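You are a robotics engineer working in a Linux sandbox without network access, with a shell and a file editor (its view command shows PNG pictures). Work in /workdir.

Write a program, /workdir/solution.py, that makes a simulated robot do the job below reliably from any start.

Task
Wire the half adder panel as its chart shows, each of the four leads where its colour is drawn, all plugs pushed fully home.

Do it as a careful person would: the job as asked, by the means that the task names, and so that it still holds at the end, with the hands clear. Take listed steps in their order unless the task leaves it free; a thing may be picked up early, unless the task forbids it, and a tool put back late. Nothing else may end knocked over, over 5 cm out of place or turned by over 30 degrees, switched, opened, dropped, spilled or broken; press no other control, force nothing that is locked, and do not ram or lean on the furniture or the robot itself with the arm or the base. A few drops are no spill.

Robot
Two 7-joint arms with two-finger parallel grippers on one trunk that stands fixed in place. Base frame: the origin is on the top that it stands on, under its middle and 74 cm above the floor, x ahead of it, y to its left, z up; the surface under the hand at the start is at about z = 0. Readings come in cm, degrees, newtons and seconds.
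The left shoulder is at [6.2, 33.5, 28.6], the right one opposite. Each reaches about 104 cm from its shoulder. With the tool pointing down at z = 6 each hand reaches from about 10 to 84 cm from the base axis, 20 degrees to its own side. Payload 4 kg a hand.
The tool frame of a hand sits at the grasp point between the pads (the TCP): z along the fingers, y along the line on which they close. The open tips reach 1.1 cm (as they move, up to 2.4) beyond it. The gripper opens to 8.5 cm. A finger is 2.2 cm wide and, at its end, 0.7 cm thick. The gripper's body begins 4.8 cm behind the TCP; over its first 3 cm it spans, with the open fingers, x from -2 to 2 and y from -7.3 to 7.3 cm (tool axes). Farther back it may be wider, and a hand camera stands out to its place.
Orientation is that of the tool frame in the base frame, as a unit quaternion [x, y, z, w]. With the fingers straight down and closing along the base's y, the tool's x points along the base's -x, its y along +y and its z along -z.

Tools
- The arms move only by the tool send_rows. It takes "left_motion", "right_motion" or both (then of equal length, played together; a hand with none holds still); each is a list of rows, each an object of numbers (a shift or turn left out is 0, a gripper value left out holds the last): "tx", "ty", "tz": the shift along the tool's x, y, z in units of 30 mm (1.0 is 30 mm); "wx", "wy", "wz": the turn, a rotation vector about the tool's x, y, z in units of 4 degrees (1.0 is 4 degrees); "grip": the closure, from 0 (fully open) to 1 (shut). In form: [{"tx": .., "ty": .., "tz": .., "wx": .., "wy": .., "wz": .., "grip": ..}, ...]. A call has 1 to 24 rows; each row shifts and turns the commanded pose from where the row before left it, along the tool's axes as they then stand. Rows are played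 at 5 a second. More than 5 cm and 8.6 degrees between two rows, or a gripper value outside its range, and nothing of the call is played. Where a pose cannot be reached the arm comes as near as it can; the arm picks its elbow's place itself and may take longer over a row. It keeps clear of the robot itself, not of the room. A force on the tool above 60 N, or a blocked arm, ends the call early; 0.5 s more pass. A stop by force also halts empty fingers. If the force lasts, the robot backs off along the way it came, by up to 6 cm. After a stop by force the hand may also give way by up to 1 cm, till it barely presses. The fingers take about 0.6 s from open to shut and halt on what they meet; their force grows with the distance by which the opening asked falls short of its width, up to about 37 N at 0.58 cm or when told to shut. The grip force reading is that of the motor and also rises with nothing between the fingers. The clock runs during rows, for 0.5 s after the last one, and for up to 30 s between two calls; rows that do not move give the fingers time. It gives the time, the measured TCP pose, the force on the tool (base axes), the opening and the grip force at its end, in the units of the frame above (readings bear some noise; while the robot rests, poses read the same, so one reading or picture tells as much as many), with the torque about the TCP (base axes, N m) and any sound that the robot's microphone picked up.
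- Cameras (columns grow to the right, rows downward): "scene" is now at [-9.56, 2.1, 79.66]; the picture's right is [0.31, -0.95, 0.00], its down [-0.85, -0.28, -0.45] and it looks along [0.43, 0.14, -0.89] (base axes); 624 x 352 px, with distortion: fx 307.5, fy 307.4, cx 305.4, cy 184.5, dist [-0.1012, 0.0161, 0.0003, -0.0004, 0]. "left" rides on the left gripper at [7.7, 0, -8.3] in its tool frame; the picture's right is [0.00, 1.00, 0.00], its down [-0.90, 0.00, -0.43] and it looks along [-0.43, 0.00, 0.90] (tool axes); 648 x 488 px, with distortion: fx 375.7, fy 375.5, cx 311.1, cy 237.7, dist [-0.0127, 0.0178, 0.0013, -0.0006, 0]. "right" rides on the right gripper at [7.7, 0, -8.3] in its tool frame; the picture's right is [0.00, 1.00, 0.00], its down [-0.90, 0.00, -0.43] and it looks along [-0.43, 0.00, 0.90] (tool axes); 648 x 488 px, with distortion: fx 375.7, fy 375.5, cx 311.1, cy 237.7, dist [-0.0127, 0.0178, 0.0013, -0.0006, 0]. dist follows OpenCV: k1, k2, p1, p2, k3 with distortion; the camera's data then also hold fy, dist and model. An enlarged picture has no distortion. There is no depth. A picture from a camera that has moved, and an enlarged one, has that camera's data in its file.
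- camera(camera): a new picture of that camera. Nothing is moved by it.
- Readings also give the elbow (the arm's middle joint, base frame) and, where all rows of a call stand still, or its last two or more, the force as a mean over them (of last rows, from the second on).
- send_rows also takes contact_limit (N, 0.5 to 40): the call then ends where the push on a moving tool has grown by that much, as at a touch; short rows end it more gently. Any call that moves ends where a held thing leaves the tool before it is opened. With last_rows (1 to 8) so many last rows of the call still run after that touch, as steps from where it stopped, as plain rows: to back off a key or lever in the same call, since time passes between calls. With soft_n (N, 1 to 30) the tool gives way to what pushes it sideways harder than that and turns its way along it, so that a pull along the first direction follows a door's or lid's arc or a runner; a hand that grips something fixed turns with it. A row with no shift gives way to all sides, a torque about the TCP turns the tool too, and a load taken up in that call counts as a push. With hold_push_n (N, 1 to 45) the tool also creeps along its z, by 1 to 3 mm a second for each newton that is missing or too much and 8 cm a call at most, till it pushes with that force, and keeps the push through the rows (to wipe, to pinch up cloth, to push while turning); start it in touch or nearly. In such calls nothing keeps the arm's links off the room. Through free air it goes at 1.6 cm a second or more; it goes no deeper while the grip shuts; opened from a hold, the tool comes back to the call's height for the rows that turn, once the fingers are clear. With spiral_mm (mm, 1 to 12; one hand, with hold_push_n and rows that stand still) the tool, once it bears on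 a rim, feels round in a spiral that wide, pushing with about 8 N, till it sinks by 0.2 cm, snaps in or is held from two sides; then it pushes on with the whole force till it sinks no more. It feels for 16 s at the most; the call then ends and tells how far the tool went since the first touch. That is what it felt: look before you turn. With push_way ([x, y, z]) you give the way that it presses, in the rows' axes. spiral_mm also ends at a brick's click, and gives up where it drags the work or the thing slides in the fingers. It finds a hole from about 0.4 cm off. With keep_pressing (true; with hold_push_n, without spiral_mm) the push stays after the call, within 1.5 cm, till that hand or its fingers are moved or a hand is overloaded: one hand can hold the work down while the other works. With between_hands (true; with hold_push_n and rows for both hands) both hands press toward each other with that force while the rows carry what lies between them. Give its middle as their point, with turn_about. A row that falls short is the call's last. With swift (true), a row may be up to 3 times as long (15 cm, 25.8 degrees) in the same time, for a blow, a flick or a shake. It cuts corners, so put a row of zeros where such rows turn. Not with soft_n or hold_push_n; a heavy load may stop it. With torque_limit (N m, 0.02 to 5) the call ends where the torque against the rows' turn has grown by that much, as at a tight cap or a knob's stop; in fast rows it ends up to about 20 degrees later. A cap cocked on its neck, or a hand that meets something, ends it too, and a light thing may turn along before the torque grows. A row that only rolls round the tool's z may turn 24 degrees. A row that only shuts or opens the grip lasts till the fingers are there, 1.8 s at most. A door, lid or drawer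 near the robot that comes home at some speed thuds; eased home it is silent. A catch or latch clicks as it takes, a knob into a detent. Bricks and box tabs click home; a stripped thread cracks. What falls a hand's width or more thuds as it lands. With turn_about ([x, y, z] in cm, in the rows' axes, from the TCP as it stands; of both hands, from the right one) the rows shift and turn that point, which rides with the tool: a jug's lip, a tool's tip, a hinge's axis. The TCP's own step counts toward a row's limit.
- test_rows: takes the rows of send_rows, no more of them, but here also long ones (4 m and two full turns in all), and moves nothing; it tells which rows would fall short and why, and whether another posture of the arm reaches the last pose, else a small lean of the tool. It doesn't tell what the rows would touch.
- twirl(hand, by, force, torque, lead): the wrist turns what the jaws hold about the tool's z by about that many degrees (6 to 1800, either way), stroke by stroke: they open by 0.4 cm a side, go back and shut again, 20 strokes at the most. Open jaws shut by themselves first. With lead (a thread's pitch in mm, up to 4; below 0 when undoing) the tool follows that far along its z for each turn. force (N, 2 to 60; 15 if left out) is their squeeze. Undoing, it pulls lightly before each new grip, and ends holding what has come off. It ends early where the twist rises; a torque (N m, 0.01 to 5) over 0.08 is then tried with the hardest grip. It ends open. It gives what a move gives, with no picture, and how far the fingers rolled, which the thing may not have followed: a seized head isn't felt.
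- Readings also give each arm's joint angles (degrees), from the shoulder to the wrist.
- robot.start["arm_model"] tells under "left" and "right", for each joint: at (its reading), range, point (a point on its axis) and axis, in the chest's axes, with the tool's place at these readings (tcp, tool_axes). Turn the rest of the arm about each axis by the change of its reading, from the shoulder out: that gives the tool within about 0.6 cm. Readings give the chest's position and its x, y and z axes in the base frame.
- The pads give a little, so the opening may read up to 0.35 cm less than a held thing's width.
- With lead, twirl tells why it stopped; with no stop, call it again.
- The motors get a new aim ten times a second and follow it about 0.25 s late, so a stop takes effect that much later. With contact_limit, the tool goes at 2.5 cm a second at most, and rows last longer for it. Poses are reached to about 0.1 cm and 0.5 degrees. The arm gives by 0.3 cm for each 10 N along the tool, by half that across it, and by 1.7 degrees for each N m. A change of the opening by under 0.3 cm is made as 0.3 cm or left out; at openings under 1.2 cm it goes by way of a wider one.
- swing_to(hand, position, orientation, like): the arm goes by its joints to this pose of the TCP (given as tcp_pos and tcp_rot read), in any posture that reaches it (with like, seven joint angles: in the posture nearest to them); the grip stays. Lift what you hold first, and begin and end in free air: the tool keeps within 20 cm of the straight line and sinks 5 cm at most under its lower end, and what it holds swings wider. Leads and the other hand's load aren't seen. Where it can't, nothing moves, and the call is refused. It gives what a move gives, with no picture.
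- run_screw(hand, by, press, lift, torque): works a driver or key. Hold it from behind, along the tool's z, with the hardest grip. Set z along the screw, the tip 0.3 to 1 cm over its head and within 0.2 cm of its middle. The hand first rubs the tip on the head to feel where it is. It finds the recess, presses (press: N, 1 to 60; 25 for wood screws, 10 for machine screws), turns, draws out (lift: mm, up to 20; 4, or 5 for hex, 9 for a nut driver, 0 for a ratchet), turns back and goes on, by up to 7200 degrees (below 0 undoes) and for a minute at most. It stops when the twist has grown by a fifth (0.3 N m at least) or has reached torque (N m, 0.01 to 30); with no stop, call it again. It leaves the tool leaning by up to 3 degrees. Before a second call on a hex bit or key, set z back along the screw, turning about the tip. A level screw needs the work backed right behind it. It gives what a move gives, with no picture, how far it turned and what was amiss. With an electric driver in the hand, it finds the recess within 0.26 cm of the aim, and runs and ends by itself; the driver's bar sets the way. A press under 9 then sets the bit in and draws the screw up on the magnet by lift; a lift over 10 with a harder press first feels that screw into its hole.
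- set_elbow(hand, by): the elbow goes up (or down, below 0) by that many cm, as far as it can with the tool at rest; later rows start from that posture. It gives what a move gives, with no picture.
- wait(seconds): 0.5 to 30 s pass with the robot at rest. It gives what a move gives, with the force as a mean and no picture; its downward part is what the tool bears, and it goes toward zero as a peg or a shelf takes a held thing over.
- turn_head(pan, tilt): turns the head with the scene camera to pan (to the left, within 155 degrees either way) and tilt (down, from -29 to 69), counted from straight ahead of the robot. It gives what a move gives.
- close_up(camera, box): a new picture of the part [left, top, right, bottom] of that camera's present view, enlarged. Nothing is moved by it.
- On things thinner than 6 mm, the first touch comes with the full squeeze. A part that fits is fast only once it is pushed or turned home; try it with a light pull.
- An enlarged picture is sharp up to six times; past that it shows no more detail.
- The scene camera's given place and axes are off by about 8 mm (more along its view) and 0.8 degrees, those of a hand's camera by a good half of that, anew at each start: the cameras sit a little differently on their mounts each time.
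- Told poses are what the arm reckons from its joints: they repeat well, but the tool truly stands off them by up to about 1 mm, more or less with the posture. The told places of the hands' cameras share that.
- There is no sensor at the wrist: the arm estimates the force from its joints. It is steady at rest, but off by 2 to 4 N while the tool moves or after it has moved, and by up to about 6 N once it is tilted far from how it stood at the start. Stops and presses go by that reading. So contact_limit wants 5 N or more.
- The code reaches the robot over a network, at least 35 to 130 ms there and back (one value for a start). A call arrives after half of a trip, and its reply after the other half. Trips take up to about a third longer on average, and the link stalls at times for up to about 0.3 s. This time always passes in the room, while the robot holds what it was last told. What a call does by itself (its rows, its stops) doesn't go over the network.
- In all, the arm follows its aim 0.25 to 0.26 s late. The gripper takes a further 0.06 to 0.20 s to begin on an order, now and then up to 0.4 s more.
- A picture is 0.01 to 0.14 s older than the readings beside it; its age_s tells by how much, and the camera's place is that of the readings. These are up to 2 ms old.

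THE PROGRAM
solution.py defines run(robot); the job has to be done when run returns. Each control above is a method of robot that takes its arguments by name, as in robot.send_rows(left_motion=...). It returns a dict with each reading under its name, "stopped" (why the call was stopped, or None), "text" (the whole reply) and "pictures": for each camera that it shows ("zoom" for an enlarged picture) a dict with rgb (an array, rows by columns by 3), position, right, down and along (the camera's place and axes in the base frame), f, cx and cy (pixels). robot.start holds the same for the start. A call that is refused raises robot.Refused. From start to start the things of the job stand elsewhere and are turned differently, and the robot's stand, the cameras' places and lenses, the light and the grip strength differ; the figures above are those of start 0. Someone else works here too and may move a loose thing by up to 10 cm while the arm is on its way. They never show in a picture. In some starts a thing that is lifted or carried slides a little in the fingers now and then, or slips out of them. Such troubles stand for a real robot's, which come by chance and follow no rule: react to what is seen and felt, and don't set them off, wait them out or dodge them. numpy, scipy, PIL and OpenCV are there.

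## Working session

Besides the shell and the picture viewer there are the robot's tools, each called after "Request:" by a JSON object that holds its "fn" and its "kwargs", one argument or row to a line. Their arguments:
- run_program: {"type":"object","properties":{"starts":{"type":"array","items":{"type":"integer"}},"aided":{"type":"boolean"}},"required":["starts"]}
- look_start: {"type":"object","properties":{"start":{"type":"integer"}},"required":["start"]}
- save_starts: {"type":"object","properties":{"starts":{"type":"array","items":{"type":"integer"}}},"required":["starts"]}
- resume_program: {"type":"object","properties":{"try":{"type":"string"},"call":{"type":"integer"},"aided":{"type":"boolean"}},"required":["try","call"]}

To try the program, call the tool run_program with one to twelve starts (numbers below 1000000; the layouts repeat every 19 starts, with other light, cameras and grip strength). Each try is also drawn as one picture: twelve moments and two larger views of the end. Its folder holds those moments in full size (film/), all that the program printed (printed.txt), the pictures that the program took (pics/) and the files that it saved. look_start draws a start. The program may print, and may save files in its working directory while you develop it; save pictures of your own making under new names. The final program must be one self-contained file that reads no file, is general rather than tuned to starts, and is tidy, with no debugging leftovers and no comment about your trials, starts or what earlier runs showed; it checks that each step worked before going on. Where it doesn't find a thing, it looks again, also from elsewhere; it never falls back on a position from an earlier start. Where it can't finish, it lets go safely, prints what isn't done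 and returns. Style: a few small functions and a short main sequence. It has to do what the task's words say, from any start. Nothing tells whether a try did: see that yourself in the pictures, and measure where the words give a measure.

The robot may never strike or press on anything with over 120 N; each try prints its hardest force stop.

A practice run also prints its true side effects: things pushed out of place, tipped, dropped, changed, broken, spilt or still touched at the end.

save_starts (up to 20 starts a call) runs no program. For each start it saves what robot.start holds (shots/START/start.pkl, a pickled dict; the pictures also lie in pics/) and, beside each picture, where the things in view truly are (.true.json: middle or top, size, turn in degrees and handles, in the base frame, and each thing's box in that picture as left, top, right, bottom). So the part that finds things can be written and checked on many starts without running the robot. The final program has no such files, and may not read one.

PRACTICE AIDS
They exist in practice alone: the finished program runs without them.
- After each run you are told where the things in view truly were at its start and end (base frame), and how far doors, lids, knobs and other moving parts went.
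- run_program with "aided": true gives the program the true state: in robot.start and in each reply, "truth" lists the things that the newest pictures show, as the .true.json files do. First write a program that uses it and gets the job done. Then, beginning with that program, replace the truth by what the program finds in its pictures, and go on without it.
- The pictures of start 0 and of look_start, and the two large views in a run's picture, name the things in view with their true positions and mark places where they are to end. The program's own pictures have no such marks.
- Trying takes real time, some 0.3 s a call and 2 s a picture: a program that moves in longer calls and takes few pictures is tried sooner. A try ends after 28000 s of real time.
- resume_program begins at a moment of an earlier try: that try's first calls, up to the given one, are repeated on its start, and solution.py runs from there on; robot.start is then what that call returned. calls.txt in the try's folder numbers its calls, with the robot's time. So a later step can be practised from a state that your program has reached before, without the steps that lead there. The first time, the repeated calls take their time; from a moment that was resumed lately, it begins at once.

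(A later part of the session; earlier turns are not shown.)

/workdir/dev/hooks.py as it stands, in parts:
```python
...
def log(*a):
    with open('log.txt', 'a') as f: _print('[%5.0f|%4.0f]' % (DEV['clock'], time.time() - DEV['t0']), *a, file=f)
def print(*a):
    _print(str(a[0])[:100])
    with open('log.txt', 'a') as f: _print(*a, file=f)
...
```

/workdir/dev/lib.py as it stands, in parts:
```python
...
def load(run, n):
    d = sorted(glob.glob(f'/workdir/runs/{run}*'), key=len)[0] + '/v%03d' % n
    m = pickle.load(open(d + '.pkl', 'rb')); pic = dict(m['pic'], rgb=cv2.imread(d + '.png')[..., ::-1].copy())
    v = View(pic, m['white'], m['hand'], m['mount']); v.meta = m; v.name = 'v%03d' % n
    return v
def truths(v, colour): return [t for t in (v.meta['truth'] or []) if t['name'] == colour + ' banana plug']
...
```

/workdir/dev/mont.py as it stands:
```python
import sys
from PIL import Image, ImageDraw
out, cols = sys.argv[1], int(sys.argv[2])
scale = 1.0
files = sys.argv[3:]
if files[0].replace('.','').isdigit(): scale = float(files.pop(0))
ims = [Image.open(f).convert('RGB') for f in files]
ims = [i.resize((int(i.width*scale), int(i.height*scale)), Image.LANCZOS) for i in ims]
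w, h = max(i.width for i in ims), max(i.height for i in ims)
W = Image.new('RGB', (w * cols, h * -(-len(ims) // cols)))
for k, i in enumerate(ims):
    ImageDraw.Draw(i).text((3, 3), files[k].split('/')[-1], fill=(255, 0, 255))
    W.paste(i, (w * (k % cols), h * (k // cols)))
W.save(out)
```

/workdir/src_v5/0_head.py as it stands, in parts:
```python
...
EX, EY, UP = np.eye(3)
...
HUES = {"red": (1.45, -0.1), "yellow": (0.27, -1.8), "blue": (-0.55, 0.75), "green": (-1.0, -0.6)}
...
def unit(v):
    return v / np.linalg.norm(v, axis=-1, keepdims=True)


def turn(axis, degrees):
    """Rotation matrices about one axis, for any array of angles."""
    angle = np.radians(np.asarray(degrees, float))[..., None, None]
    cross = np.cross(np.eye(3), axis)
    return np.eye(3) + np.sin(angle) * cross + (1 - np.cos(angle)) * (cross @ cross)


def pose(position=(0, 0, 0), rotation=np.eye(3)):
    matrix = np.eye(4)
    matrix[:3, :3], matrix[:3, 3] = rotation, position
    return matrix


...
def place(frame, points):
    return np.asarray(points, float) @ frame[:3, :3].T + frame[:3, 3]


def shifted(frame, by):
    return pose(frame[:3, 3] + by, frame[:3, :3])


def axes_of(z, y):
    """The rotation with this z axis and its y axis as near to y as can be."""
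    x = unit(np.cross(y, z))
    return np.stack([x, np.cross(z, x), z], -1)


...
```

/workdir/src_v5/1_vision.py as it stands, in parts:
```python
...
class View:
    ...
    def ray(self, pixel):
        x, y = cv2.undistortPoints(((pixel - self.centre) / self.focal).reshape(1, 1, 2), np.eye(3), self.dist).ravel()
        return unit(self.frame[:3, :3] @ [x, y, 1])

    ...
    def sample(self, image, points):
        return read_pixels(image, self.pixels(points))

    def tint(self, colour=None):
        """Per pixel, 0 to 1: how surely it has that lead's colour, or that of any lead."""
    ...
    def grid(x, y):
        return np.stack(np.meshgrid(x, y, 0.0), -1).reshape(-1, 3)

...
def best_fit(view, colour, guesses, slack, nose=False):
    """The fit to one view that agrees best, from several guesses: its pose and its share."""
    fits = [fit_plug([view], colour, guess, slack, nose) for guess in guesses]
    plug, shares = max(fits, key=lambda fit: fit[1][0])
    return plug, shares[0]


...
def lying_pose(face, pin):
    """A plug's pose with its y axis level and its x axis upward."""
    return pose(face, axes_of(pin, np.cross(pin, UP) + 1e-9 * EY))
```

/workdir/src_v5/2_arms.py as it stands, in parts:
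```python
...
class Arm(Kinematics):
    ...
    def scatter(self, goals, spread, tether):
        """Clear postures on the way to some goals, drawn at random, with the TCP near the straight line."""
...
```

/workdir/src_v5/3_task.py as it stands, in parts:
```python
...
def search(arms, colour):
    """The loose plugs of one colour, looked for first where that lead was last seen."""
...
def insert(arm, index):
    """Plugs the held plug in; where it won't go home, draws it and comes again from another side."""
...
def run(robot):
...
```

```bash
cd /workdir; R=runs/019_start; python dev/mont.py pics/m.png 4 0.6 ${R}12/v060.png ${R}12/v064.png ${R}12/v069.png ${R}12/v071.png ${R}12/v076.png ${R}12/v079.png ${R}12/v081.png ${R}12/v082.png ${R}7/v227.png ${R}7/v228.png ${R}7/v229.png ${R}1/v047.png ${R}1/v051.png ${R}1/v052.png ${R}4/v096.png ${R}4/v097.png; awk '/^\[ *(33[0-9]|3[4-7][0-9])\|/' runs/019_start12/log.txt | cut -c1-200; grep "fit_mount" runs/019_start*/log.txt | cut -c1-200
```

```text
[  330| 570]  fit ['v048', 'v049'] [0.84 0.84] c=[ 44.18 -11.14   0.35] yaw=0.8 tilt=90.2 d [-0.25 -0.02 -0.03] [-0.1  0.2]  TRUE [44.0, -11.2, 0.6] -179.0 90
[  334| 575]  fit ['v048', 'v049', 'v050'] [0.89 0.22 0.9 ] c=[ 44.09 -11.05   0.74] yaw=0.8 tilt=89.8 d [ 0.13  0.09 -0.07] [ 0.  -0.2]  TRUE [44.0, -11.2, 0.6] -179.0 90
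[  339| 578]  withdrawn F [ 0.  -1.6 -2.8]
[  339| 578] plug_in ======== red 0 cpu 65
[  343| 583]  travel right n 905 i 31 q [  56.   22.    0.   76.    7.   91. -146.] tcp [32.6 -0.  32.4]
[  346| 591]  find v051 red ['c=[ 44.22 -11.21   0.61] yaw=1.8 tilt=90.3']  TRUE [44.0, -11.2, 0.6] -179.0 90; [37.9, 8.8, 4.5] -104.0 1
[  352| 601]  travel right n 1280 i 13 q [  50.   19.    0.   80.    7.   90. -140.] tcp [34.6 -5.  32.9]
[  355| 605]  fit ['v054', 'v055', 'v056'] [0.9  0.86 0.22] c=[ 44.21 -11.08   0.65] yaw=0.7 tilt=89.9 d [0.06 0.08 0.04] [-0.  -0.1]  TRUE [44.0, -11.2, 0.6] -179.0 90
[  355| 607]  plan_pick -> ('right', 'c=[ 44.22 -11.08   0.61] yaw=0.7 tilt=90.0')
[  359| 608]  travel right n 66 i 1 q [  58.   59.    2.   65.   24.  100. -150.] tcp [40.1 -4.6 13. ]
[  360| 612]  fit ['v057', 'v058'] [0.67 0.9 ] c=[ 44.12 -11.01   0.96] yaw=1.1 tilt=90.2 d [ 0.36  0.09 -0.07] [0.3 0.1]  TRUE [44.0, -11.2, 0.6] -179.0 90
[  365| 617]  fit ['v057', 'v058', 'v059'] [0.74 0.85 0.77] c=[ 44.09 -10.98   1.16] yaw=0.9 tilt=90.3 d [ 0.2   0.03 -0.03] [-0.1  0.2]  TRUE [44.0, -11.2, 0.6] -179.0 90
[  369| 619]  grip 1.24 34.8 F [-0.4 -1.4 -3. ] tcp [44.12 -8.9   2.98]
runs/019_start1/log.txt:[   40|  90]  fit_mount -> (array([-0.36,  0.02,  0.35]), array([-0.63, -0.43, -0.36]), array([32.5, 13. ,  3.4]), np.float64(0.02))
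runs/019_start1/log.txt:[   70| 170]  fit_mount -> (array([-0.13,  0.15, -0.63]), array([-0.03, -0.52,  0.18]), array([32.38, 12.95,  3.4 ]), np.float64(0.03))
runs/019_start10/log.txt:[   47|  58]  fit_mount -> (array([-0.09, -0.1 ,  1.26]), array([0.16, 0.41, 0.03]), array([32.62, 13.  ,  3.4 ]), np.float64(0.05))
runs/019_start10/log.txt:[   74| 120]  fit_mount -> (array([-0.48, -0.15, -0.34]), array([0.29, 0.42, 0.04]), array([32.44, 12.92,  3.4 ]), np.float64(0.18))
runs/019_start11/log.txt:[   44|  60]  fit_mount -> (array([ 0.03,  0.17, -0.74]), array([ 0.09, -0.21, -0.17]), array([32.53, 13.  ,  3.42]), np.float64(0.01))
runs/019_start11/log.txt:[   73| 128]  fit_mount -> (array([-0.29,  0.13, -0.62]), array([-0.07,  0.1 , -0.46]), array([32.42, 12.89,  3.39]), np.float64(-0.04))
runs/019_start12/log.txt:[   40|  58]  fit_mount -> (array([-0.02, -0.09,  0.72]), array([ 0.06,  0.42, -0.22]), array([32.58, 13.1 ,  3.33]), np.float64(0.09))
runs/019_start12/log.txt:[   69| 115]  fit_mount -> (array([ 0.08, -0.28, -0.37]), array([-0.15, -0.22,  0.36]), array([32.57, 13.04,  3.39]), np.float64(0.05))
runs/019_start14/log.txt:[   46|  59]  fit_mount -> (array([0.29, 0.01, 0.15]), array([ 0.14,  0.03, -0.01]), array([32.5 , 12.98,  3.4 ]), np.float64(0.07))
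runs/019_start14/log.txt:[   76| 124]  fit_mount -> (array([0.13, 0.05, 0.52]), array([ 0.22, -0.07, -0.02]), array([32.39, 13.11,  3.39]), np.float64(0.06))
runs/019_start16/log.txt:[   44|  62]  fit_mount -> (array([ 0.31,  0.01, -0.89]), array([-0.3 ,  0.23, -0.03]), array([32.42, 12.98,  3.39]), np.float64(0.14))
runs/019_start16/log.txt:[   72| 131]  fit_mount -> (array([0.5 , 0.08, 0.21]), array([-0.32,  0.33, -0.11]), array([32.38, 13.  ,  3.4 ]), np.float64(0.03))
runs/019_start3/log.txt:[   45|  59]  fit_mount -> (array([ 0.24, -0.23, -0.23]), array([ 0.22, -0.25, -0.18]), array([32.52, 12.93,  3.34]), np.float64(-0.02))
runs/019_start3/log.txt:[   74| 120]  fit_mount -> (array([-0.18,  0.03,  0.69]), array([-0.45,  0.32,  0.19]), array([32.4 , 12.89,  3.38]), np.float64(0.06))
runs/019_start4/log.txt:[   41|  90]  fit_mount -> (array([-0.31,  0.62,  0.47]), array([-0.1 , -0.2 , -0.02]), array([32.5 , 13.01,  3.39]), np.float64(0.01))
runs/019_start4/log.txt:[   69| 173]  fit_mount -> (array([ 0.2 ,  0.08, -1.53]), array([-0.58, -0.3 ,  0.27]), array([32.43, 12.91,  3.39]), np.float64(0.1))
runs/019_start5/log.txt:[   39|  54]  fit_mount -> (array([-0.08,  0.4 , -0.36]), array([ 0.1 , -0.04,  0.01]), array([32.58, 12.96,  3.38]), np.float64(0.23))
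runs/019_start5/log.txt:[   70| 102]  fit_mount -> (array([ 0.12, -0.06,  0.28]), array([-0.11, -0.32,  0.36]), array([32.53, 12.87,  3.4 ]), np.float64(0.02))
runs/019_start7/log.txt:[   43|  86]  fit_mount -> (array([-0.33, -0.17, -0.1 ]), array([-0.12, -0.14,  0.57]), array([32.53, 13.02,  3.4 ]), np.float64(-0.03))
runs/019_start7/log.txt:[   71| 169]  fit_mount -> (array([ 0.52,  0.51, -0.05]), array([0.06, 0.03, 0.08]), array([32.66, 13.03,  3.39]), np.float64(-0.01))
runs/019_start8/log.txt:[   46|  59]  fit_mount -> (array([-0.24,  0.48,  1.55]), array([-0.1 , -0.35, -0.46]), array([22.49, 12.93,  3.37]), np.float64(0.02))
runs/019_start8/log.txt:[   73| 121]  fit_mount -> (array([ 0.02, -0.09,  0.09]), array([-0.23,  0.43, -0.02]), array([22.46, 12.85,  3.38]), np.float64(-0.05))
runs/019_start9/log.txt:[   44|  93]  fit_mount -> (array([ 0.27, -0.15,  0.25]), array([ 0.13, -0.3 ,  0.42]), array([32.46, 13.01,  3.42]), np.float64(-0.05))
runs/019_start9/log.txt:[   73| 170]  fit_mount -> (array([-0.22,  0.04,  0.07]), array([-0.1 ,  0.36,  0.03]), array([32.55, 12.97,  3.39]), np.float64(0.06))
```

View /workdir/pics/m.png

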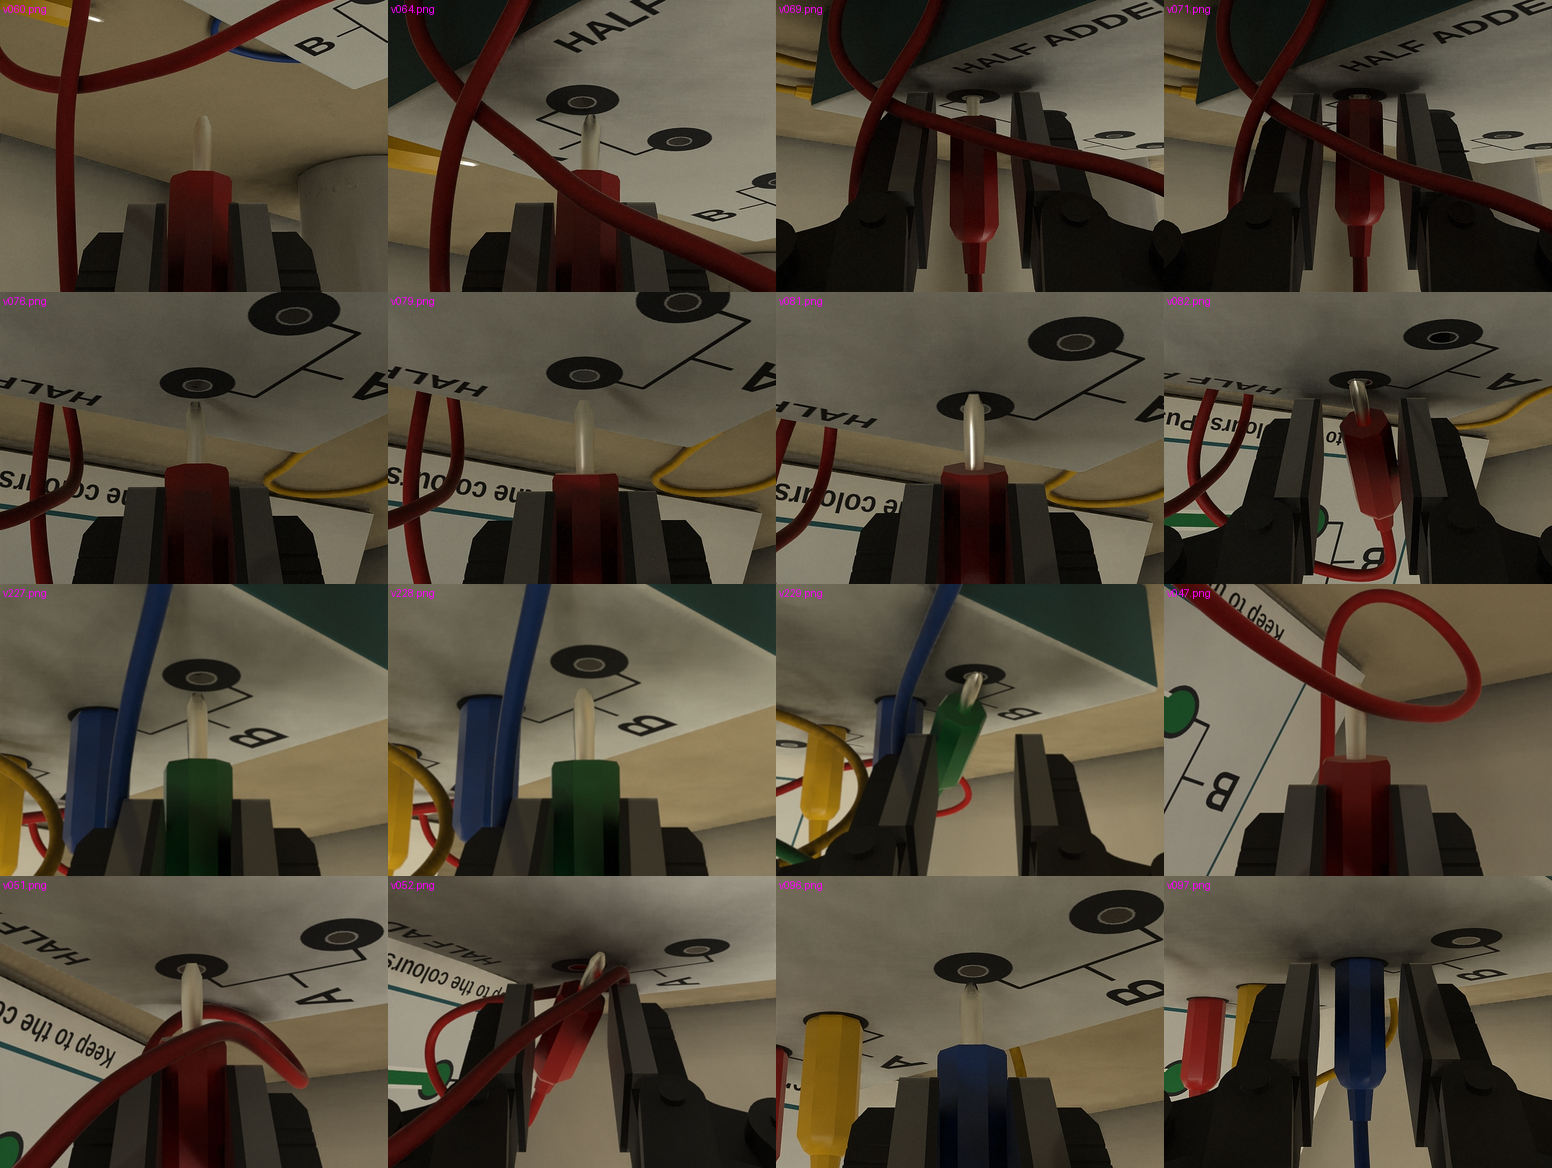

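```bash
cd /workdir; python - <<'EOF'
import re,subprocess
files=[]
for s in (7,9,10,14):
    held=None; prev=None
    for l in open(f'runs/019_start{s}/log.txt'):
        m=re.search(r'held (v\d+)',l)
        if m: held=m.group(1)
        m=re.search(r'rise (\S+) \((0.2|0.3)\) (v\d+)',l)
        if m and held!=prev:
            prev=held; files+= [f'runs/019_start{s}/{held}.png', f'runs/019_start{s}/{m.group(3)}.png']; print(s,held,m.groups())
subprocess.run(['python','dev/mont.py','pics/m.png','6','0.48']+files)
EOF
```

```text
7 v041 ('0.39', '0.3', 'v042')
7 v128 ('0.22', '0.2', 'v129')
7 v167 ('0.27', '0.2', 'v168')
7 v174 ('0.24', '0.2', 'v175')
7 v288 ('0.18', '0.2', 'v289')
9 v179 ('0.26', '0.2', 'v180')
9 v186 ('0.24', '0.2', 'v187')
10 v075 ('0.31', '0.2', 'v076')
10 v088 ('0.33', '0.2', 'v089')
14 v095 ('0.35', '0.3', 'v097')
14 v142 ('0.25', '0.3', 'v143')
```

View /workdir/pics/m.png

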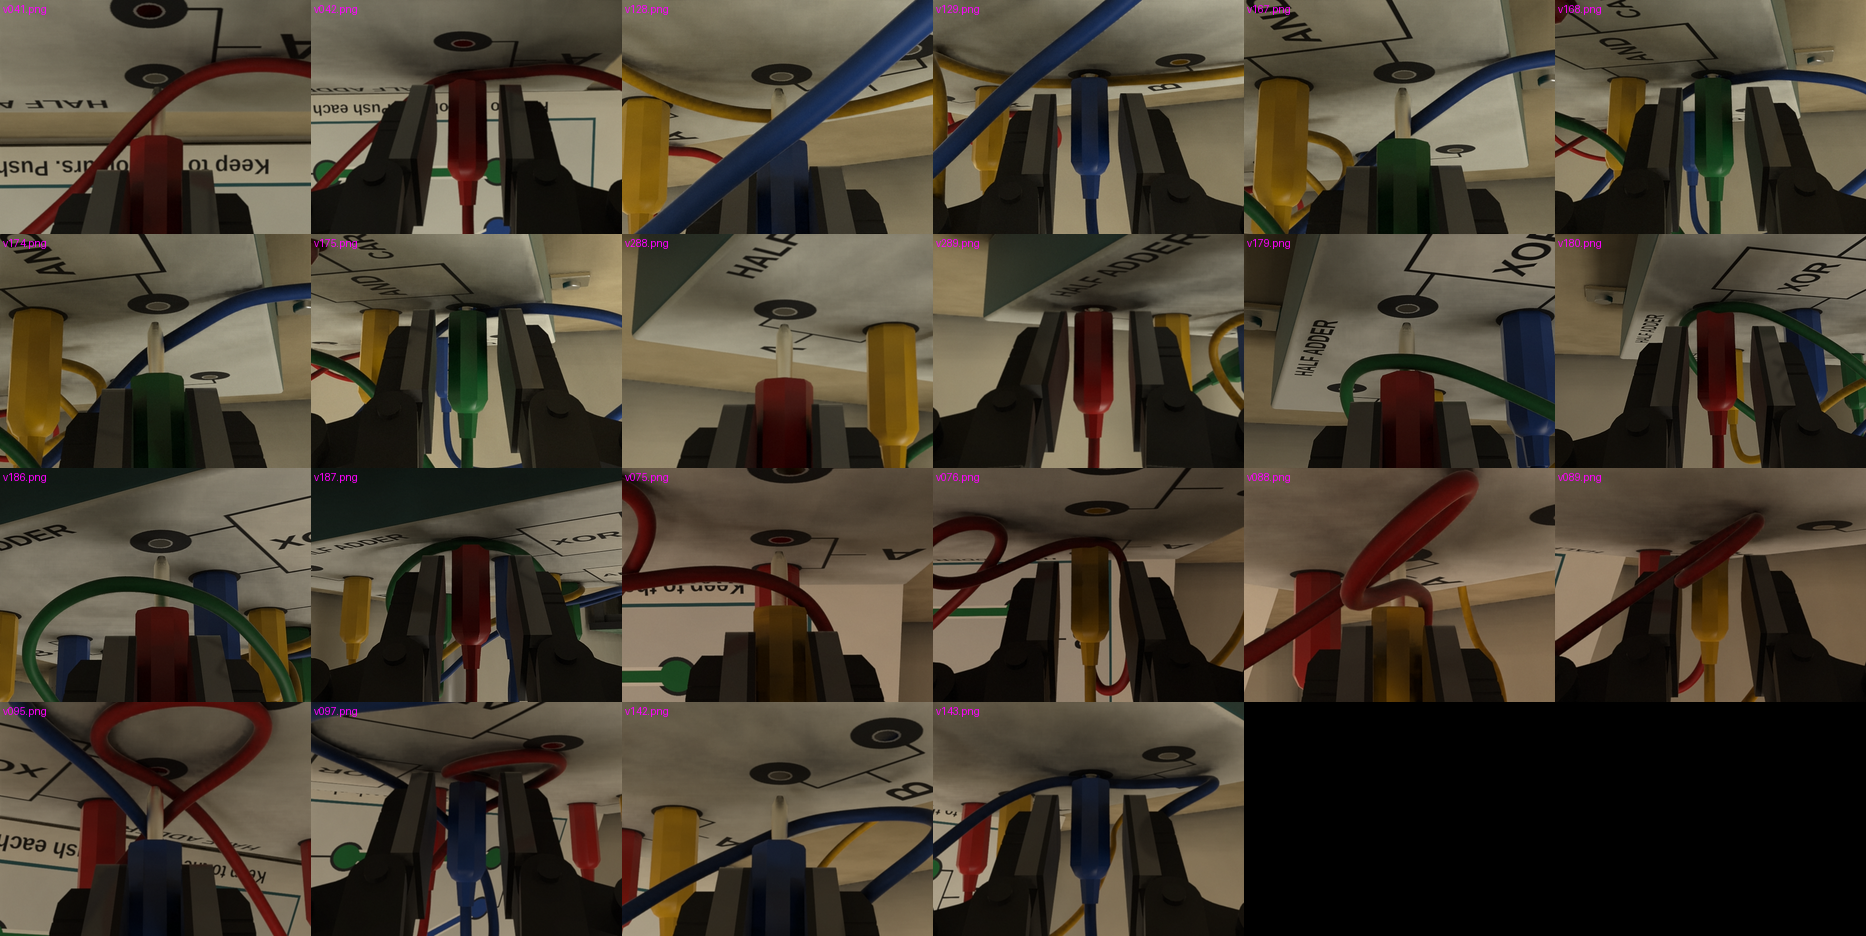

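```bash
cd /workdir; nproc; cat > dev/held_set.py <<'EOF'
import sys,re; sys.path.insert(0,'dev')
from lib import *
def held_cases(runs):
    out=[]
    for d in runs:
        colour=None; width=None; first=False
        for l in open(d+'/log.txt'):
            m=re.search(r'======== (\w+)',l)
            if m: colour=m.group(1)
            m=re.search(r' grip (\S+) ',l)
            if m: width=float(m.group(1)); first=True
            m=re.search(r'held v(\d+) c=\[(.*?)\] yaw=\S+ tilt=(\S+) pitch (\S+) d \[(.*?)\]\s+TRUE \[(.*?)\] (\S+) (\S+)',l)
            if m:
                out.append(dict(run=d.split('/')[-1],n=int(m.group(1)),colour=colour,est=np.array(m.group(2).split(),float),pitch=float(m.group(4)),true=np.array(m.group(6).split(','),float),ttilt=float(m.group(8)),width=width,first=first)); first=False
    return out
if __name__=='__main__':
    C=held_cases(sorted(glob.glob('runs/019_start*')))
    rows=[]
    for c in C:
        m=pickle.load(open('runs/%s/v%03d.pkl'%(c['run'],c['n']),'rb')); h=m['hand']; ahead=unit(h[:3,2]*[1,1,0]); side=h[:3,1]
        e=c['est']-c['true']; rows.append((e@ahead,e@side,e[2],c['pitch'],c['first'],c['width'],np.degrees(np.arccos(-h[2,2]))))
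    R=np.array(rows); print(len(R)); print('mean',R.mean(0)); print('sd',R.std(0)); print(np.percentile(R[:,0],[1,5,25,50,75,95,99]))
    F=R[R[:,4]>0]; print('first pitch',np.percentile(F[:,3],[1,5,25,50,75,95,99])); print('lean',np.percentile(F[:,6],[1,5,25,50,75,95,99])); print('widths',np.percentile(F[:,5],[1,5,25,50,75,95,99]))
    for c,r in zip(C,R):
        if abs(r[0])>0.25 and c['first']: print(c['run'],c['n'],r,c['ttilt'])
EOF
python dev/held_set.py
```

```text
2
302
mean [-0.01 -0.02 -0.03 -1.59  0.41  1.26 45.68]
sd [0.11 0.09 0.08 2.86 0.49 0.03 3.14]
[-0.4  -0.25 -0.05  0.    0.05  0.14  0.22]
first pitch [-8.3  -5.28 -1.9  -1.   -0.1   1.18  3.96]
lean [39.69 40.1  44.82 45.   45.37 50.05 50.24]
widths [1.23 1.23 1.24 1.24 1.26 1.32 1.33]
019_start1 47 [ 0.39  0.16 -0.02 -0.2   1.    1.25 45.14] 23.0
019_start10 78 [-0.28 -0.02  0.02 -1.3   1.    1.26 50.05] 2.0
019_start12 60 [-0.42 -0.08  0.19 -0.5   1.    1.24 39.69] 2.0
019_start12 72 [-0.27  0.17  0.22 -3.8   1.    1.24 40.1 ] 5.0
019_start14 145 [-0.25  0.02  0.01  1.1   1.    1.24 45.59] 1.0
```

```bash
cd /workdir; cat > dev/k16.py <<'EOF'
from held_set import *
C=[c for c in held_cases(sorted(glob.glob('runs/019_start*'))) if c['ttilt']<9][::4]
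def fh(view,colour,guess,sx,sr,rolls,st):
    rolled = [guess @ pose(rotation=turn(UP, roll)) for roll in rolls]
    plug, share = best_fit(view, colour, rolled, (sx, 0.07, 0.5, 0.7, 10, sr, st), nose=True)
    return (pose(plug[:3, 3], axes_of(plug[:3, 2], guess[:3, 1])) if share > 0.31 else guess),share
V=[(c,load(c['run'],c['n'])) for c in C]
for name,f in dict(cur=lambda c:(0.1,20,(0,15,-15),0.008), loose=lambda c:(0.3,20,(0,15,-15),0.008),
                   known=lambda c:(0.3,3,(0,) if c['width']<1.26 else (22.5,) if c['width']>1.31 else (10,-10),0.008)).items():
  for off in (-0.35,0,0.35):
    E=[]
    for c,v in V:
        h=v.hand; ahead=unit(h[:3,2]*[1,1,0]); p=np.radians(c['pitch']); pin=-UP*np.cos(p)+ahead*np.sin(p)
        g=pose(c['est']+1.1*pin,axes_of(pin,h[:3,1])); ray=unit(g[:3,3]-v.eye)
        g=shifted(g,ray*(off-(c['est']-c['true'])@ahead)/(ray@ahead))
        r,s=fh(v,c['colour'],g,*f(c)); E.append(((place(r,[0,0,-1.1])-c['true'])@ahead,s))
    E=np.array(E); print(name,off,np.percentile(E[:,0],[2,10,50,90,98]),'share',np.percentile(E[:,1],[5,50]),flush=True)
EOF
cd /workdir && PYTHONPATH=dev python dev/k16.py
```

```text
Traceback (most recent call last):
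  File "/workdir/dev/k16.py", line 1, in <module>
    from held_set import *
  File "/workdir/dev/held_set.py", line 2, in <module>
    from lib import *
  File "/workdir/dev/lib.py", line 2, in <module>
    exec(''.join(open(f).read() for f in sorted(glob.glob('/workdir/src/*.py'))))
    ~~~~^^^^^^^^^^^^^^^^^^^^^^^^^^^^^^^^^^^^^^^^^^^^^^^^^^^^^^^^^^^^^^^^^^^^^^^^^
  File "<string>", line 12, in <module>
ModuleNotFoundError: No module named 'cv2'
```

```bash
cd /workdir; python dev/k16.py
```

```text
cur -0.35 [-0.35 -0.35 -0.35 -0.34 -0.34] share [0.2  0.34]
cur 0 [-0.01 -0.01 -0.    0.    0.01] share [0.21 0.35]
cur 0.35 [0.33 0.34 0.34 0.35 0.35] share [0.22 0.35]
loose -0.35 [-0.38 -0.36 -0.34 -0.32 -0.3 ] share [0.22 0.35]
loose 0 [-0.05 -0.02 -0.    0.01  0.03] share [0.22 0.36]
loose 0.35 [0.27 0.28 0.33 0.35 0.37] share [0.21 0.35]
known -0.35 [-0.37 -0.35 -0.34 -0.31 -0.3 ] share [0.17 0.33]
known 0 [-0.04 -0.02 -0.    0.02  0.04] share [0.17 0.34]
known 0.35 [0.27 0.28 0.34 0.35 0.36] share [0.18 0.33]
```

```bash
cd /workdir; cat > dev/k17.py <<'EOF'
from held_set import *
C=[c for c in held_cases(sorted(glob.glob('runs/019_start*'))) if c['ttilt']<9]
def width(view,colour,g,z):
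    ys=np.linspace(-0.85,0.85,341); pts=place(g,np.c_[np.zeros_like(ys),ys,np.full_like(ys,z)])
    red, blue = HUES[colour]
    con=view.sample(view.smooth @ np.float32([red, -red - blue, blue]),pts); t=view.sample(view.tint(colour),pts)
    if t[:20].max()>0.5 or t[-20:].max()>0.5 or t[80:-80].mean()<0.8: return np.nan,np.nan
    d=np.gradient(con); a=np.argmax(d[:90]); b=len(d)-90+np.argmin(d[-90:])
    return ys[b]-ys[a],(t>0.5).sum()*0.005
rows=[]
for c in C:
    v=load(c['run'],c['n']); h=v.hand; ahead=unit(h[:3,2]*[1,1,0]); p=np.radians(c['pitch']); pin=-UP*np.cos(p)+ahead*np.sin(p)
    g=pose(c['est']+1.1*pin,axes_of(pin,h[:3,1]))
    w=[width(v,c['colour'],g,z) for z in (-0.15,-0.2,-0.25)]
    rows.append(((c['est']-c['true'])@ahead,*np.median(w,0),c['width'],int(c['run'].split('start')[1]),list(HUES).index(c['colour']),c['n']))
R=np.array(rows); np.save('/tmp/w.npy',R)
import matplotlib; matplotlib.use('Agg'); import matplotlib.pyplot as plt
fig,ax=plt.subplots(1,2,figsize=(14,6))
for k in (1,2): ax[k-1].scatter(R[:,0],R[:,k]/R[:,3],c=['red','gold','blue','green'][0] if 0 else [['red','gold','blue','green'][int(i)] for i in R[:,5]],s=[30 if w<1.26 else 8 for w in R[:,3]]); ax[k-1].grid(); ax[k-1].set_ylim(.9,1.1)
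plt.savefig('pics/m.png')
print(np.isnan(R[:,1]).mean())
EOF
python dev/k17.py
```

```text
Traceback (most recent call last):
  File "/workdir/dev/k17.py", line 17, in <module>
    import matplotlib; matplotlib.use('Agg'); import matplotlib.pyplot as plt
    ^^^^^^^^^^^^^^^^^
ModuleNotFoundError: No module named 'matplotlib'
```

```bash
cd /workdir; python - <<'EOF'
import numpy as np
np.set_printoptions(precision=3,suppress=True,linewidth=200)
R=np.load('/tmp/w.npy'); print(np.isnan(R[:,1]).mean()); R=R[~np.isnan(R[:,1])]
for lo,hi in ((1.2,1.255),(1.255,1.31),(1.31,1.4)):
    S=R[(R[:,3]>lo)&(R[:,3]<=hi)]; print(lo,hi,len(S))
    for k in (1,2):
        w=S[:,k]/S[:,3]; A=np.c_[S[:,0],np.ones(len(S))]; x=np.linalg.lstsq(A,w,rcond=None)[0]; r=w-A@x
        print(' ',k,x,'res pct',np.percentile(r,[2,10,50,90,98]))
        print('    by colour',[np.median(r[S[:,5]==i]).round(3) for i in range(4) if (S[:,5]==i).any()])
print(R[np.abs(R[:,0])>0.2])
EOF
```

```text
0.18685121107266436
1.2 1.255 159
  1 [0.051 1.017] res pct [-0.021 -0.012 -0.002  0.007  0.018]
    by colour [np.float64(-0.0), np.float64(0.002), np.float64(-0.007), np.float64(-0.0)]
  2 [0.057 0.994] res pct [-0.043 -0.013  0.006  0.018  0.025]
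    by colour [np.float64(0.01), np.float64(0.01), np.float64(-0.006), np.float64(-0.004)]
1.255 1.31 42
  1 [-0.004  0.995] res pct [-0.024 -0.018  0.001  0.013  0.017]
    by colour [np.float64(0.009), np.float64(0.004), np.float64(-0.009), np.float64(0.005)]
  2 [-0.087  0.966] res pct [-0.154 -0.021  0.008  0.03   0.04 ]
    by colour [np.float64(0.02), np.float64(0.006), np.float64(0.008), np.float64(-0.022)]
1.31 1.4 34
  1 [0.015 1.005] res pct [-0.083 -0.038  0.011  0.023  0.027]
    by colour [np.float64(0.017), np.float64(0.005), np.float64(0.02), np.float64(-0.006)]
  2 [0.265 0.901] res pct [-0.158 -0.055  0.003  0.086  0.1  ]
    by colour [np.float64(0.053), np.float64(-0.013), np.float64(-0.038), np.float64(0.004)]
[[ -0.276   1.25    1.23    1.26   10.      1.     78.   ]
 [ -0.283   1.26    1.25    1.26   10.      1.     82.   ]
 [ -0.283   1.26    1.245   1.26   10.      1.     84.   ]
 [ -0.318   1.26    1.245   1.26   10.      1.     86.   ]
 [ -0.233   1.255   1.245   1.26   10.      1.     87.   ]
 [ -0.233   1.265   1.265   1.26   10.      1.     88.   ]
 [ -0.425   1.225   1.225   1.24   12.      0.     60.   ]
 [ -0.467   1.24    1.22    1.24   12.      0.     64.   ]
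 [ -0.431   1.225   1.2     1.24   12.      0.     67.   ]
 [ -0.272   1.24    1.215   1.24   12.      0.     72.   ]
 [ -0.33    1.235   1.22    1.24   12.      0.     76.   ]
 [ -0.25    1.23    1.205   1.24   14.      2.    145.   ]
 [  0.219   1.26    1.245   1.23    7.      0.     48.   ]
 [ -0.22    1.25    1.245   1.24    9.      0.    186.   ]]
```

```bash
cd /workdir; cat > dev/k18.py <<'EOF'
import sys; sys.path.insert(0,'dev')
from lib import *
for run,ns,col in (('019_start12',(45,46,47,48,49,50,54,55,56,57,58,59),'red'),('019_start12',(152,153,154),'yellow'),('019_start14',(49,50,51),'red')):
  for n in ns:
    v=load(run,n); t=min(truths(v,col),key=lambda t:t['centre'][2]); c=np.array(t['centre']); c[2]=0.61
    out=[]
    for dy in (0,180):
        a=np.radians(t['yaw']-90+dy); pin=np.array([np.cos(a),np.sin(a),0]); g=lying_pose(c+1.1*pin,pin)
        out.append(best_fit(v,col,[g],(0.001,0.5,0.5,8,0.01,1,0.03)))
    p,s=max(out,key=lambda o:o[1]); print(run,n,v.meta['side'],'%.2f'%s,place(p,[0,0,-1.1])-c,'age',v.picture.get('age_s'),'eye',v.eye)
EOF
python dev/k18.py; grep -n "" runs/019_start12/calls.txt | awk -F'[ :]+' '1' | sed -n '195,235p' | cut -c1-150
```

```text
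019_start12 45 right 0.91 [0.15 0.02 0.  ] age 0.115 eye [36.72 -3.28 42.08]
019_start12 46 right 0.90 [ 0.16 -0.    0.  ] age 0.106 eye [45.74 -8.62 42.09]
019_start12 47 right 0.91 [0.12 0.05 0.  ] age 0.111 eye [45.6   1.94 42.11]
019_start12 48 right 0.90 [0.12 0.12 0.  ] age 0.109 eye [40.05 -4.4  25.11]
019_start12 49 right 0.91 [0.19 0.11 0.  ] age 0.101 eye [44.18 -8.97 25.62]
019_start12 50 right 0.90 [0.09 0.13 0.  ] age 0.119 eye [44.09 -8.91 16.99]
019_start12 54 right 0.90 [0.22 0.13 0.  ] age 0.105 eye [ 34.61 -11.15  42.86]
019_start12 55 right 0.88 [0.21 0.07 0.  ] age 0.11 eye [ 43.54 -16.4   42.86]
019_start12 56 right 0.90 [0.09 0.12 0.  ] age 0.115 eye [43.42 -5.84 42.88]
019_start12 57 right 0.85 [ 0.19 -0.   -0.  ] age 0.125 eye [40.18 -3.23 24.73]
019_start12 58 right 0.91 [0.11 0.15 0.  ] age 0.13 eye [44.18 -7.66 25.56]
019_start12 59 right 0.90 [0.08 0.14 0.  ] age 0.128 eye [44.02 -7.58 17.16]
019_start12 152 left 0.86 [0.09 0.05 0.  ] age 0.112 eye [44.22 28.55 24.15]
019_start12 153 left 0.89 [ 0.09 -0.    0.  ] age 0.127 eye [40.23 33.21 24.47]
019_start12 154 left 0.89 [ 0.03 -0.02  0.  ] age 0.099 eye [40.29 32.92 15.99]
019_start14 49 right 0.87 [-0.14 -0.03  0.  ] age 0.045 eye [20.54  3.76 24.19]
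019_start14 50 right 0.90 [-0.14 -0.03  0.  ] age 0.025 eye [16.81  8.72 24.56]
019_start14 51 right 0.90 [-0.15  0.06  0.  ] age 0.024 eye [16.72  8.7  16.15]
195:195 296.6 s send_rows
196:196 302.0 s swing_to
197:197 302.1 s camera
198:198 303.6 s send_rows
199:199 303.7 s camera
200:200 305.1 s send_rows
201:201 305.2 s camera
202:202 311.8 s swing_to
203:203 311.9 s close_up
204:204 313.3 s send_rows
205:205 313.4 s close_up
206:206 314.8 s send_rows
207:207 314.9 s close_up
208:208 324.4 s swing_to
209:209 328.6 s swing_to
210:210 328.7 s close_up
211:211 329.9 s send_rows
212:212 330.0 s close_up
213:213 334.2 s send_rows
214:214 334.3 s close_up
215:215 335.4 s send_rows
216:216 337.6 s send_rows
217:217 338.8 s send_rows
218:218 342.7 s swing_to
219:219 342.8 s camera
220:220 344.4 s send_rows
221:221 344.4 s camera
222:222 345.9 s send_rows
223:223 346.0 s camera
224:224 352.4 s swing_to
225:225 352.4 s close_up
226:226 353.9 s send_rows
227:227 354.0 s close_up
228:228 355.4 s send_rows
229:229 355.5 s close_up
230:230 359.2 s swing_to
231:231 359.3 s close_up
232:232 360.5 s send_rows
233:233 360.6 s close_up
234:234 364.8 s send_rows
235:235 364.9 s close_up
```

```bash
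cd /workdir; cat > dev/k19.py <<'EOF'
from held_set import *
C=[c for c in held_cases(sorted(glob.glob('runs/019_start*'))) if c['est'][2]>11]
D=[]
for c in C:
    a,b=[pickle.load(open('runs/%s/v%03d.pkl'%(c['run'],c['n']+k),'rb')) for k in (0,1)]
    d=np.linalg.inv(pose(a['pic']['position'],np.stack([a['pic'][k] for k in ('right','down','along')],1)))
    D.append((np.linalg.norm(a['hand'][:3,3]-b['hand'][:3,3]),np.degrees(Rotation.from_matrix(a['hand'][:3,:3].T@b['hand'][:3,:3]).magnitude()),np.linalg.norm(np.array(a['pic']['position'])-b['pic']['position'])))
np.set_printoptions(precision=3); print(np.percentile(D,[10,50,90,99],axis=0))
EOF
python dev/k19.py; grep -h "refused" runs/019_start*/log.txt | cut -c1-200; grep -B3 -A12 "lay_down" runs/019_start7/log.txt | sed -n 1,22p | cut -c1-200
```

```text
[[0.    0.    0.01 ]
 [0.    0.    0.022]
 [0.    0.    0.042]
 [0.    0.    0.131]]
[  300| 492] NOTE refused swing_to was refused: it found no way there; nothing moved [  65.   28.   27.  110.  -47.   39. -148.] [  86.   35.   17.  115.  -80.  -21. -139.]
[  985|1484] NOTE refused swing_to was refused: it found no way there; nothing moved [  66.   24.   11.  112.   -4.   35. -157.] [  81.   28.    0.  123.  -78.  -23. -132.]
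[  990|1491] NOTE refused swing_to was refused: it found no way there; nothing moved [  73.   26.    9.  125.  -68.   -3. -129.] [  90.   36.    0.  105. -120.  -46. -122.]
[  832|1374] NOTE refused swing_to was refused: it found no way there; nothing moved [ 64.  27.  -2. 116.  38.  -9. 149.] [ 83.  36.   0. 111.  65.  50.  45.]
[ 1292|2032] NOTE refused swing_to was refused: it found no way there; nothing moved [ 49.  25. -10. 125.  92.   2. -45.] [ 82.  30.   0. 128.  40.  61.  21.]
[  562| 876] NOTE refused swing_to was refused: it found no way there; nothing moved [ 41.  19.   4. 138. 123. -28. 134.] [ 81.   8.   9. 140.  62.  30.  72.]
[  524| 877] NOTE refused swing_to was refused: it found no way there; nothing moved [  31.   41.   48.  128.  -17.   74. -150.] [ 22.   5.   0. 113. -16. 104. -20.]
[  902|1407] NOTE refused swing_to was refused: it found no way there; nothing moved [ 39.  43. -18. 100. -15.  76. 149.] [ 83.  29.   0. 128.  40.  61.  21.]
[  361| 668] NOTE refused swing_to was refused: it found no way there; nothing moved [ 62.  33.  -5. 121. 133.  23.  31.] [ 48.  39. -14. 103.  96. -11. -51.]
[  367| 670] NOTE refused swing_to was refused: it found no way there; nothing moved [ 53.  34. -17. 115. 119.  18.  15.] [ 30.  49. -42. 101.  74.   4. -33.]
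[  369| 675] NOTE refused swing_to was refused: it found no way there; nothing moved [ 55.  36. -10. 106. 102.   5.   7.] [ 64.  47.  27.  91.  91. -45. -71.]
[  370| 678] NOTE refused swing_to was refused: it found no way there; nothing moved [ 70.  34.  13. 106. 104.  -8.  -1.] [ 75.  40.  15. 103.  34.  -8. -43.]
[  370| 678] NOTE refused swing_to was refused: it found no way there; nothing moved [ 70.  34.  13. 106. 104.  -8.  -1.] [ 46.  41. -15. 102.  92. -14. -61.]
[  370| 679] NOTE refused swing_to was refused: it found no way there; nothing moved [ 70.  34.  13. 106. 104.  -8.  -1.] [  58.   40.  -16.  105.  122.   17. -123.]
[  372| 682] NOTE refused swing_to was refused: it found no way there; nothing moved [ 77.  32.  22. 106. 111. -13. -10.] [ 70.  35.  11. 107.  42. -10.   6.]
[  372| 683] NOTE refused swing_to was refused: it found no way there; nothing moved [ 77.  32.  22. 106. 111. -13. -10.] [ 68.  45.  28.  96.  88. -44. -69.]
[  954|1573] NOTE refused swing_to was refused: it found no way there; nothing moved [ 42.  26.  -9. 123.  88. -20. -30.] [ 71.  25.  -6. 118.  29.  38. -15.]
[  954|1574] NOTE refused swing_to was refused: it found no way there; nothing moved [ 42.  26.  -9. 123.  88. -20. -30.] [ 62.  22. -21. 120.  51.  38. -14.]
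[  954|1574] NOTE refused swing_to was refused: it found no way there; nothing moved [ 42.  26.  -9. 123.  88. -20. -30.] [ 58.  23. -15. 119.  46.  25.   2.]
[  955|1576] NOTE refused swing_to was refused: it found no way there; nothing moved [ 43.  23.  -8. 121.  98. -21. -41.] [ 65.  26. -19. 116.  54.  32. -19.]
[  955|1576] NOTE refused swing_to was refused: it found no way there; nothing moved [ 43.  23.  -8. 121.  98. -21. -41.] [ 70.  18. -10. 122.  50.  31. -15.]
[  370| 598] NOTE refused swing_to was refused: it found no way there; nothing moved [ 14.  37. -26. 117.  -9.  68. 152.] [ 65.  34.   0. 114.  39.  67.  28.]
[  357| 655] draw_out NOTE
[  359| 657]   TEXT heard: pop pop
A upper: the plug does not go home
[  361| 661] lay_down 
[  361| 668] NOTE refused swing_to was refused: it found no way there; nothing moved [ 62.  33.  -5. 121. 133.  23.  31.] [ 48.  39. -14. 103.  96. -11. -51.]
[  367| 670] NOTE refused swing_to was refused: it found no way there; nothing moved [ 53.  34. -17. 115. 119.  18.  15.] [ 30.  49. -42. 101.  74.   4. -33.]
[  369| 674]   swing off [ 56.23  36.12  -7.32 106.73 111.51   3.57  -3.5 ] [ 54.8  36.3  -9.6 106.5 101.8   4.9   6.8]
[  369| 675] NOTE refused swing_to was refused: it found no way there; nothing moved [ 55.  36. -10. 106. 102.   5.   7.] [ 64.  47.  27.  91.  91. -45. -71.]
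[  370| 678] NOTE refused swing_to was refused: it found no way there; nothing moved [ 70.  34.  13. 106. 104.  -8.  -1.] [ 75.  40.  15. 103.  34.  -8. -43.]
[  370| 678] NOTE refused swing_to was refused: it found no way there; nothing moved [ 70.  34.  13. 106. 104.  -8.  -1.] [ 46.  41. -15. 102.  92. -14. -61.]
[  370| 679] NOTE refused swing_to was refused: it found no way there; nothing moved [ 70.  34.  13. 106. 104.  -8.  -1.] [  58.   40.  -16.  105.  122.   17. -123.]
[  372| 682] NOTE refused swing_to was refused: it found no way there; nothing moved [ 77.  32.  22. 106. 111. -13. -10.] [ 70.  35.  11. 107.  42. -10.   6.]
[  372| 683] NOTE refused swing_to was refused: it found no way there; nothing moved [ 77.  32.  22. 106. 111. -13. -10.] [ 68.  45.  28.  96.  88. -44. -69.]
[  378| 694]   swing off [ 32.02  48.5  -26.98  89.78 139.27 -15.42 -97.89] [ 33.6  47.7 -23.6  90.2 131.  -16.8 -90.9]
[  378| 694]  travel right n 286 i 5 q [ 34.  48. -24.  90. 131. -17. -91.] tcp [40.8 26.8 13.8]
[  383| 705]   STOP right send_rows stopped in row 4 (right hand): the force on the tool changed by as much as was asked; the commanded pose now lies on the row's line, as far along as t [ 27.8  62.2 
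--
[ 1103|1736] draw_out NOTE
[ 1105|1739]   TEXT heard: pop pop
AND lower: the plug does not go home
[ 1108|1742] lay_down 
[ 1122|1760]  travel left n 151 i 4 q [ 20.  34. -20. 122. -40.  50. 143.] tcp [16.2  1.5 13.8]
```

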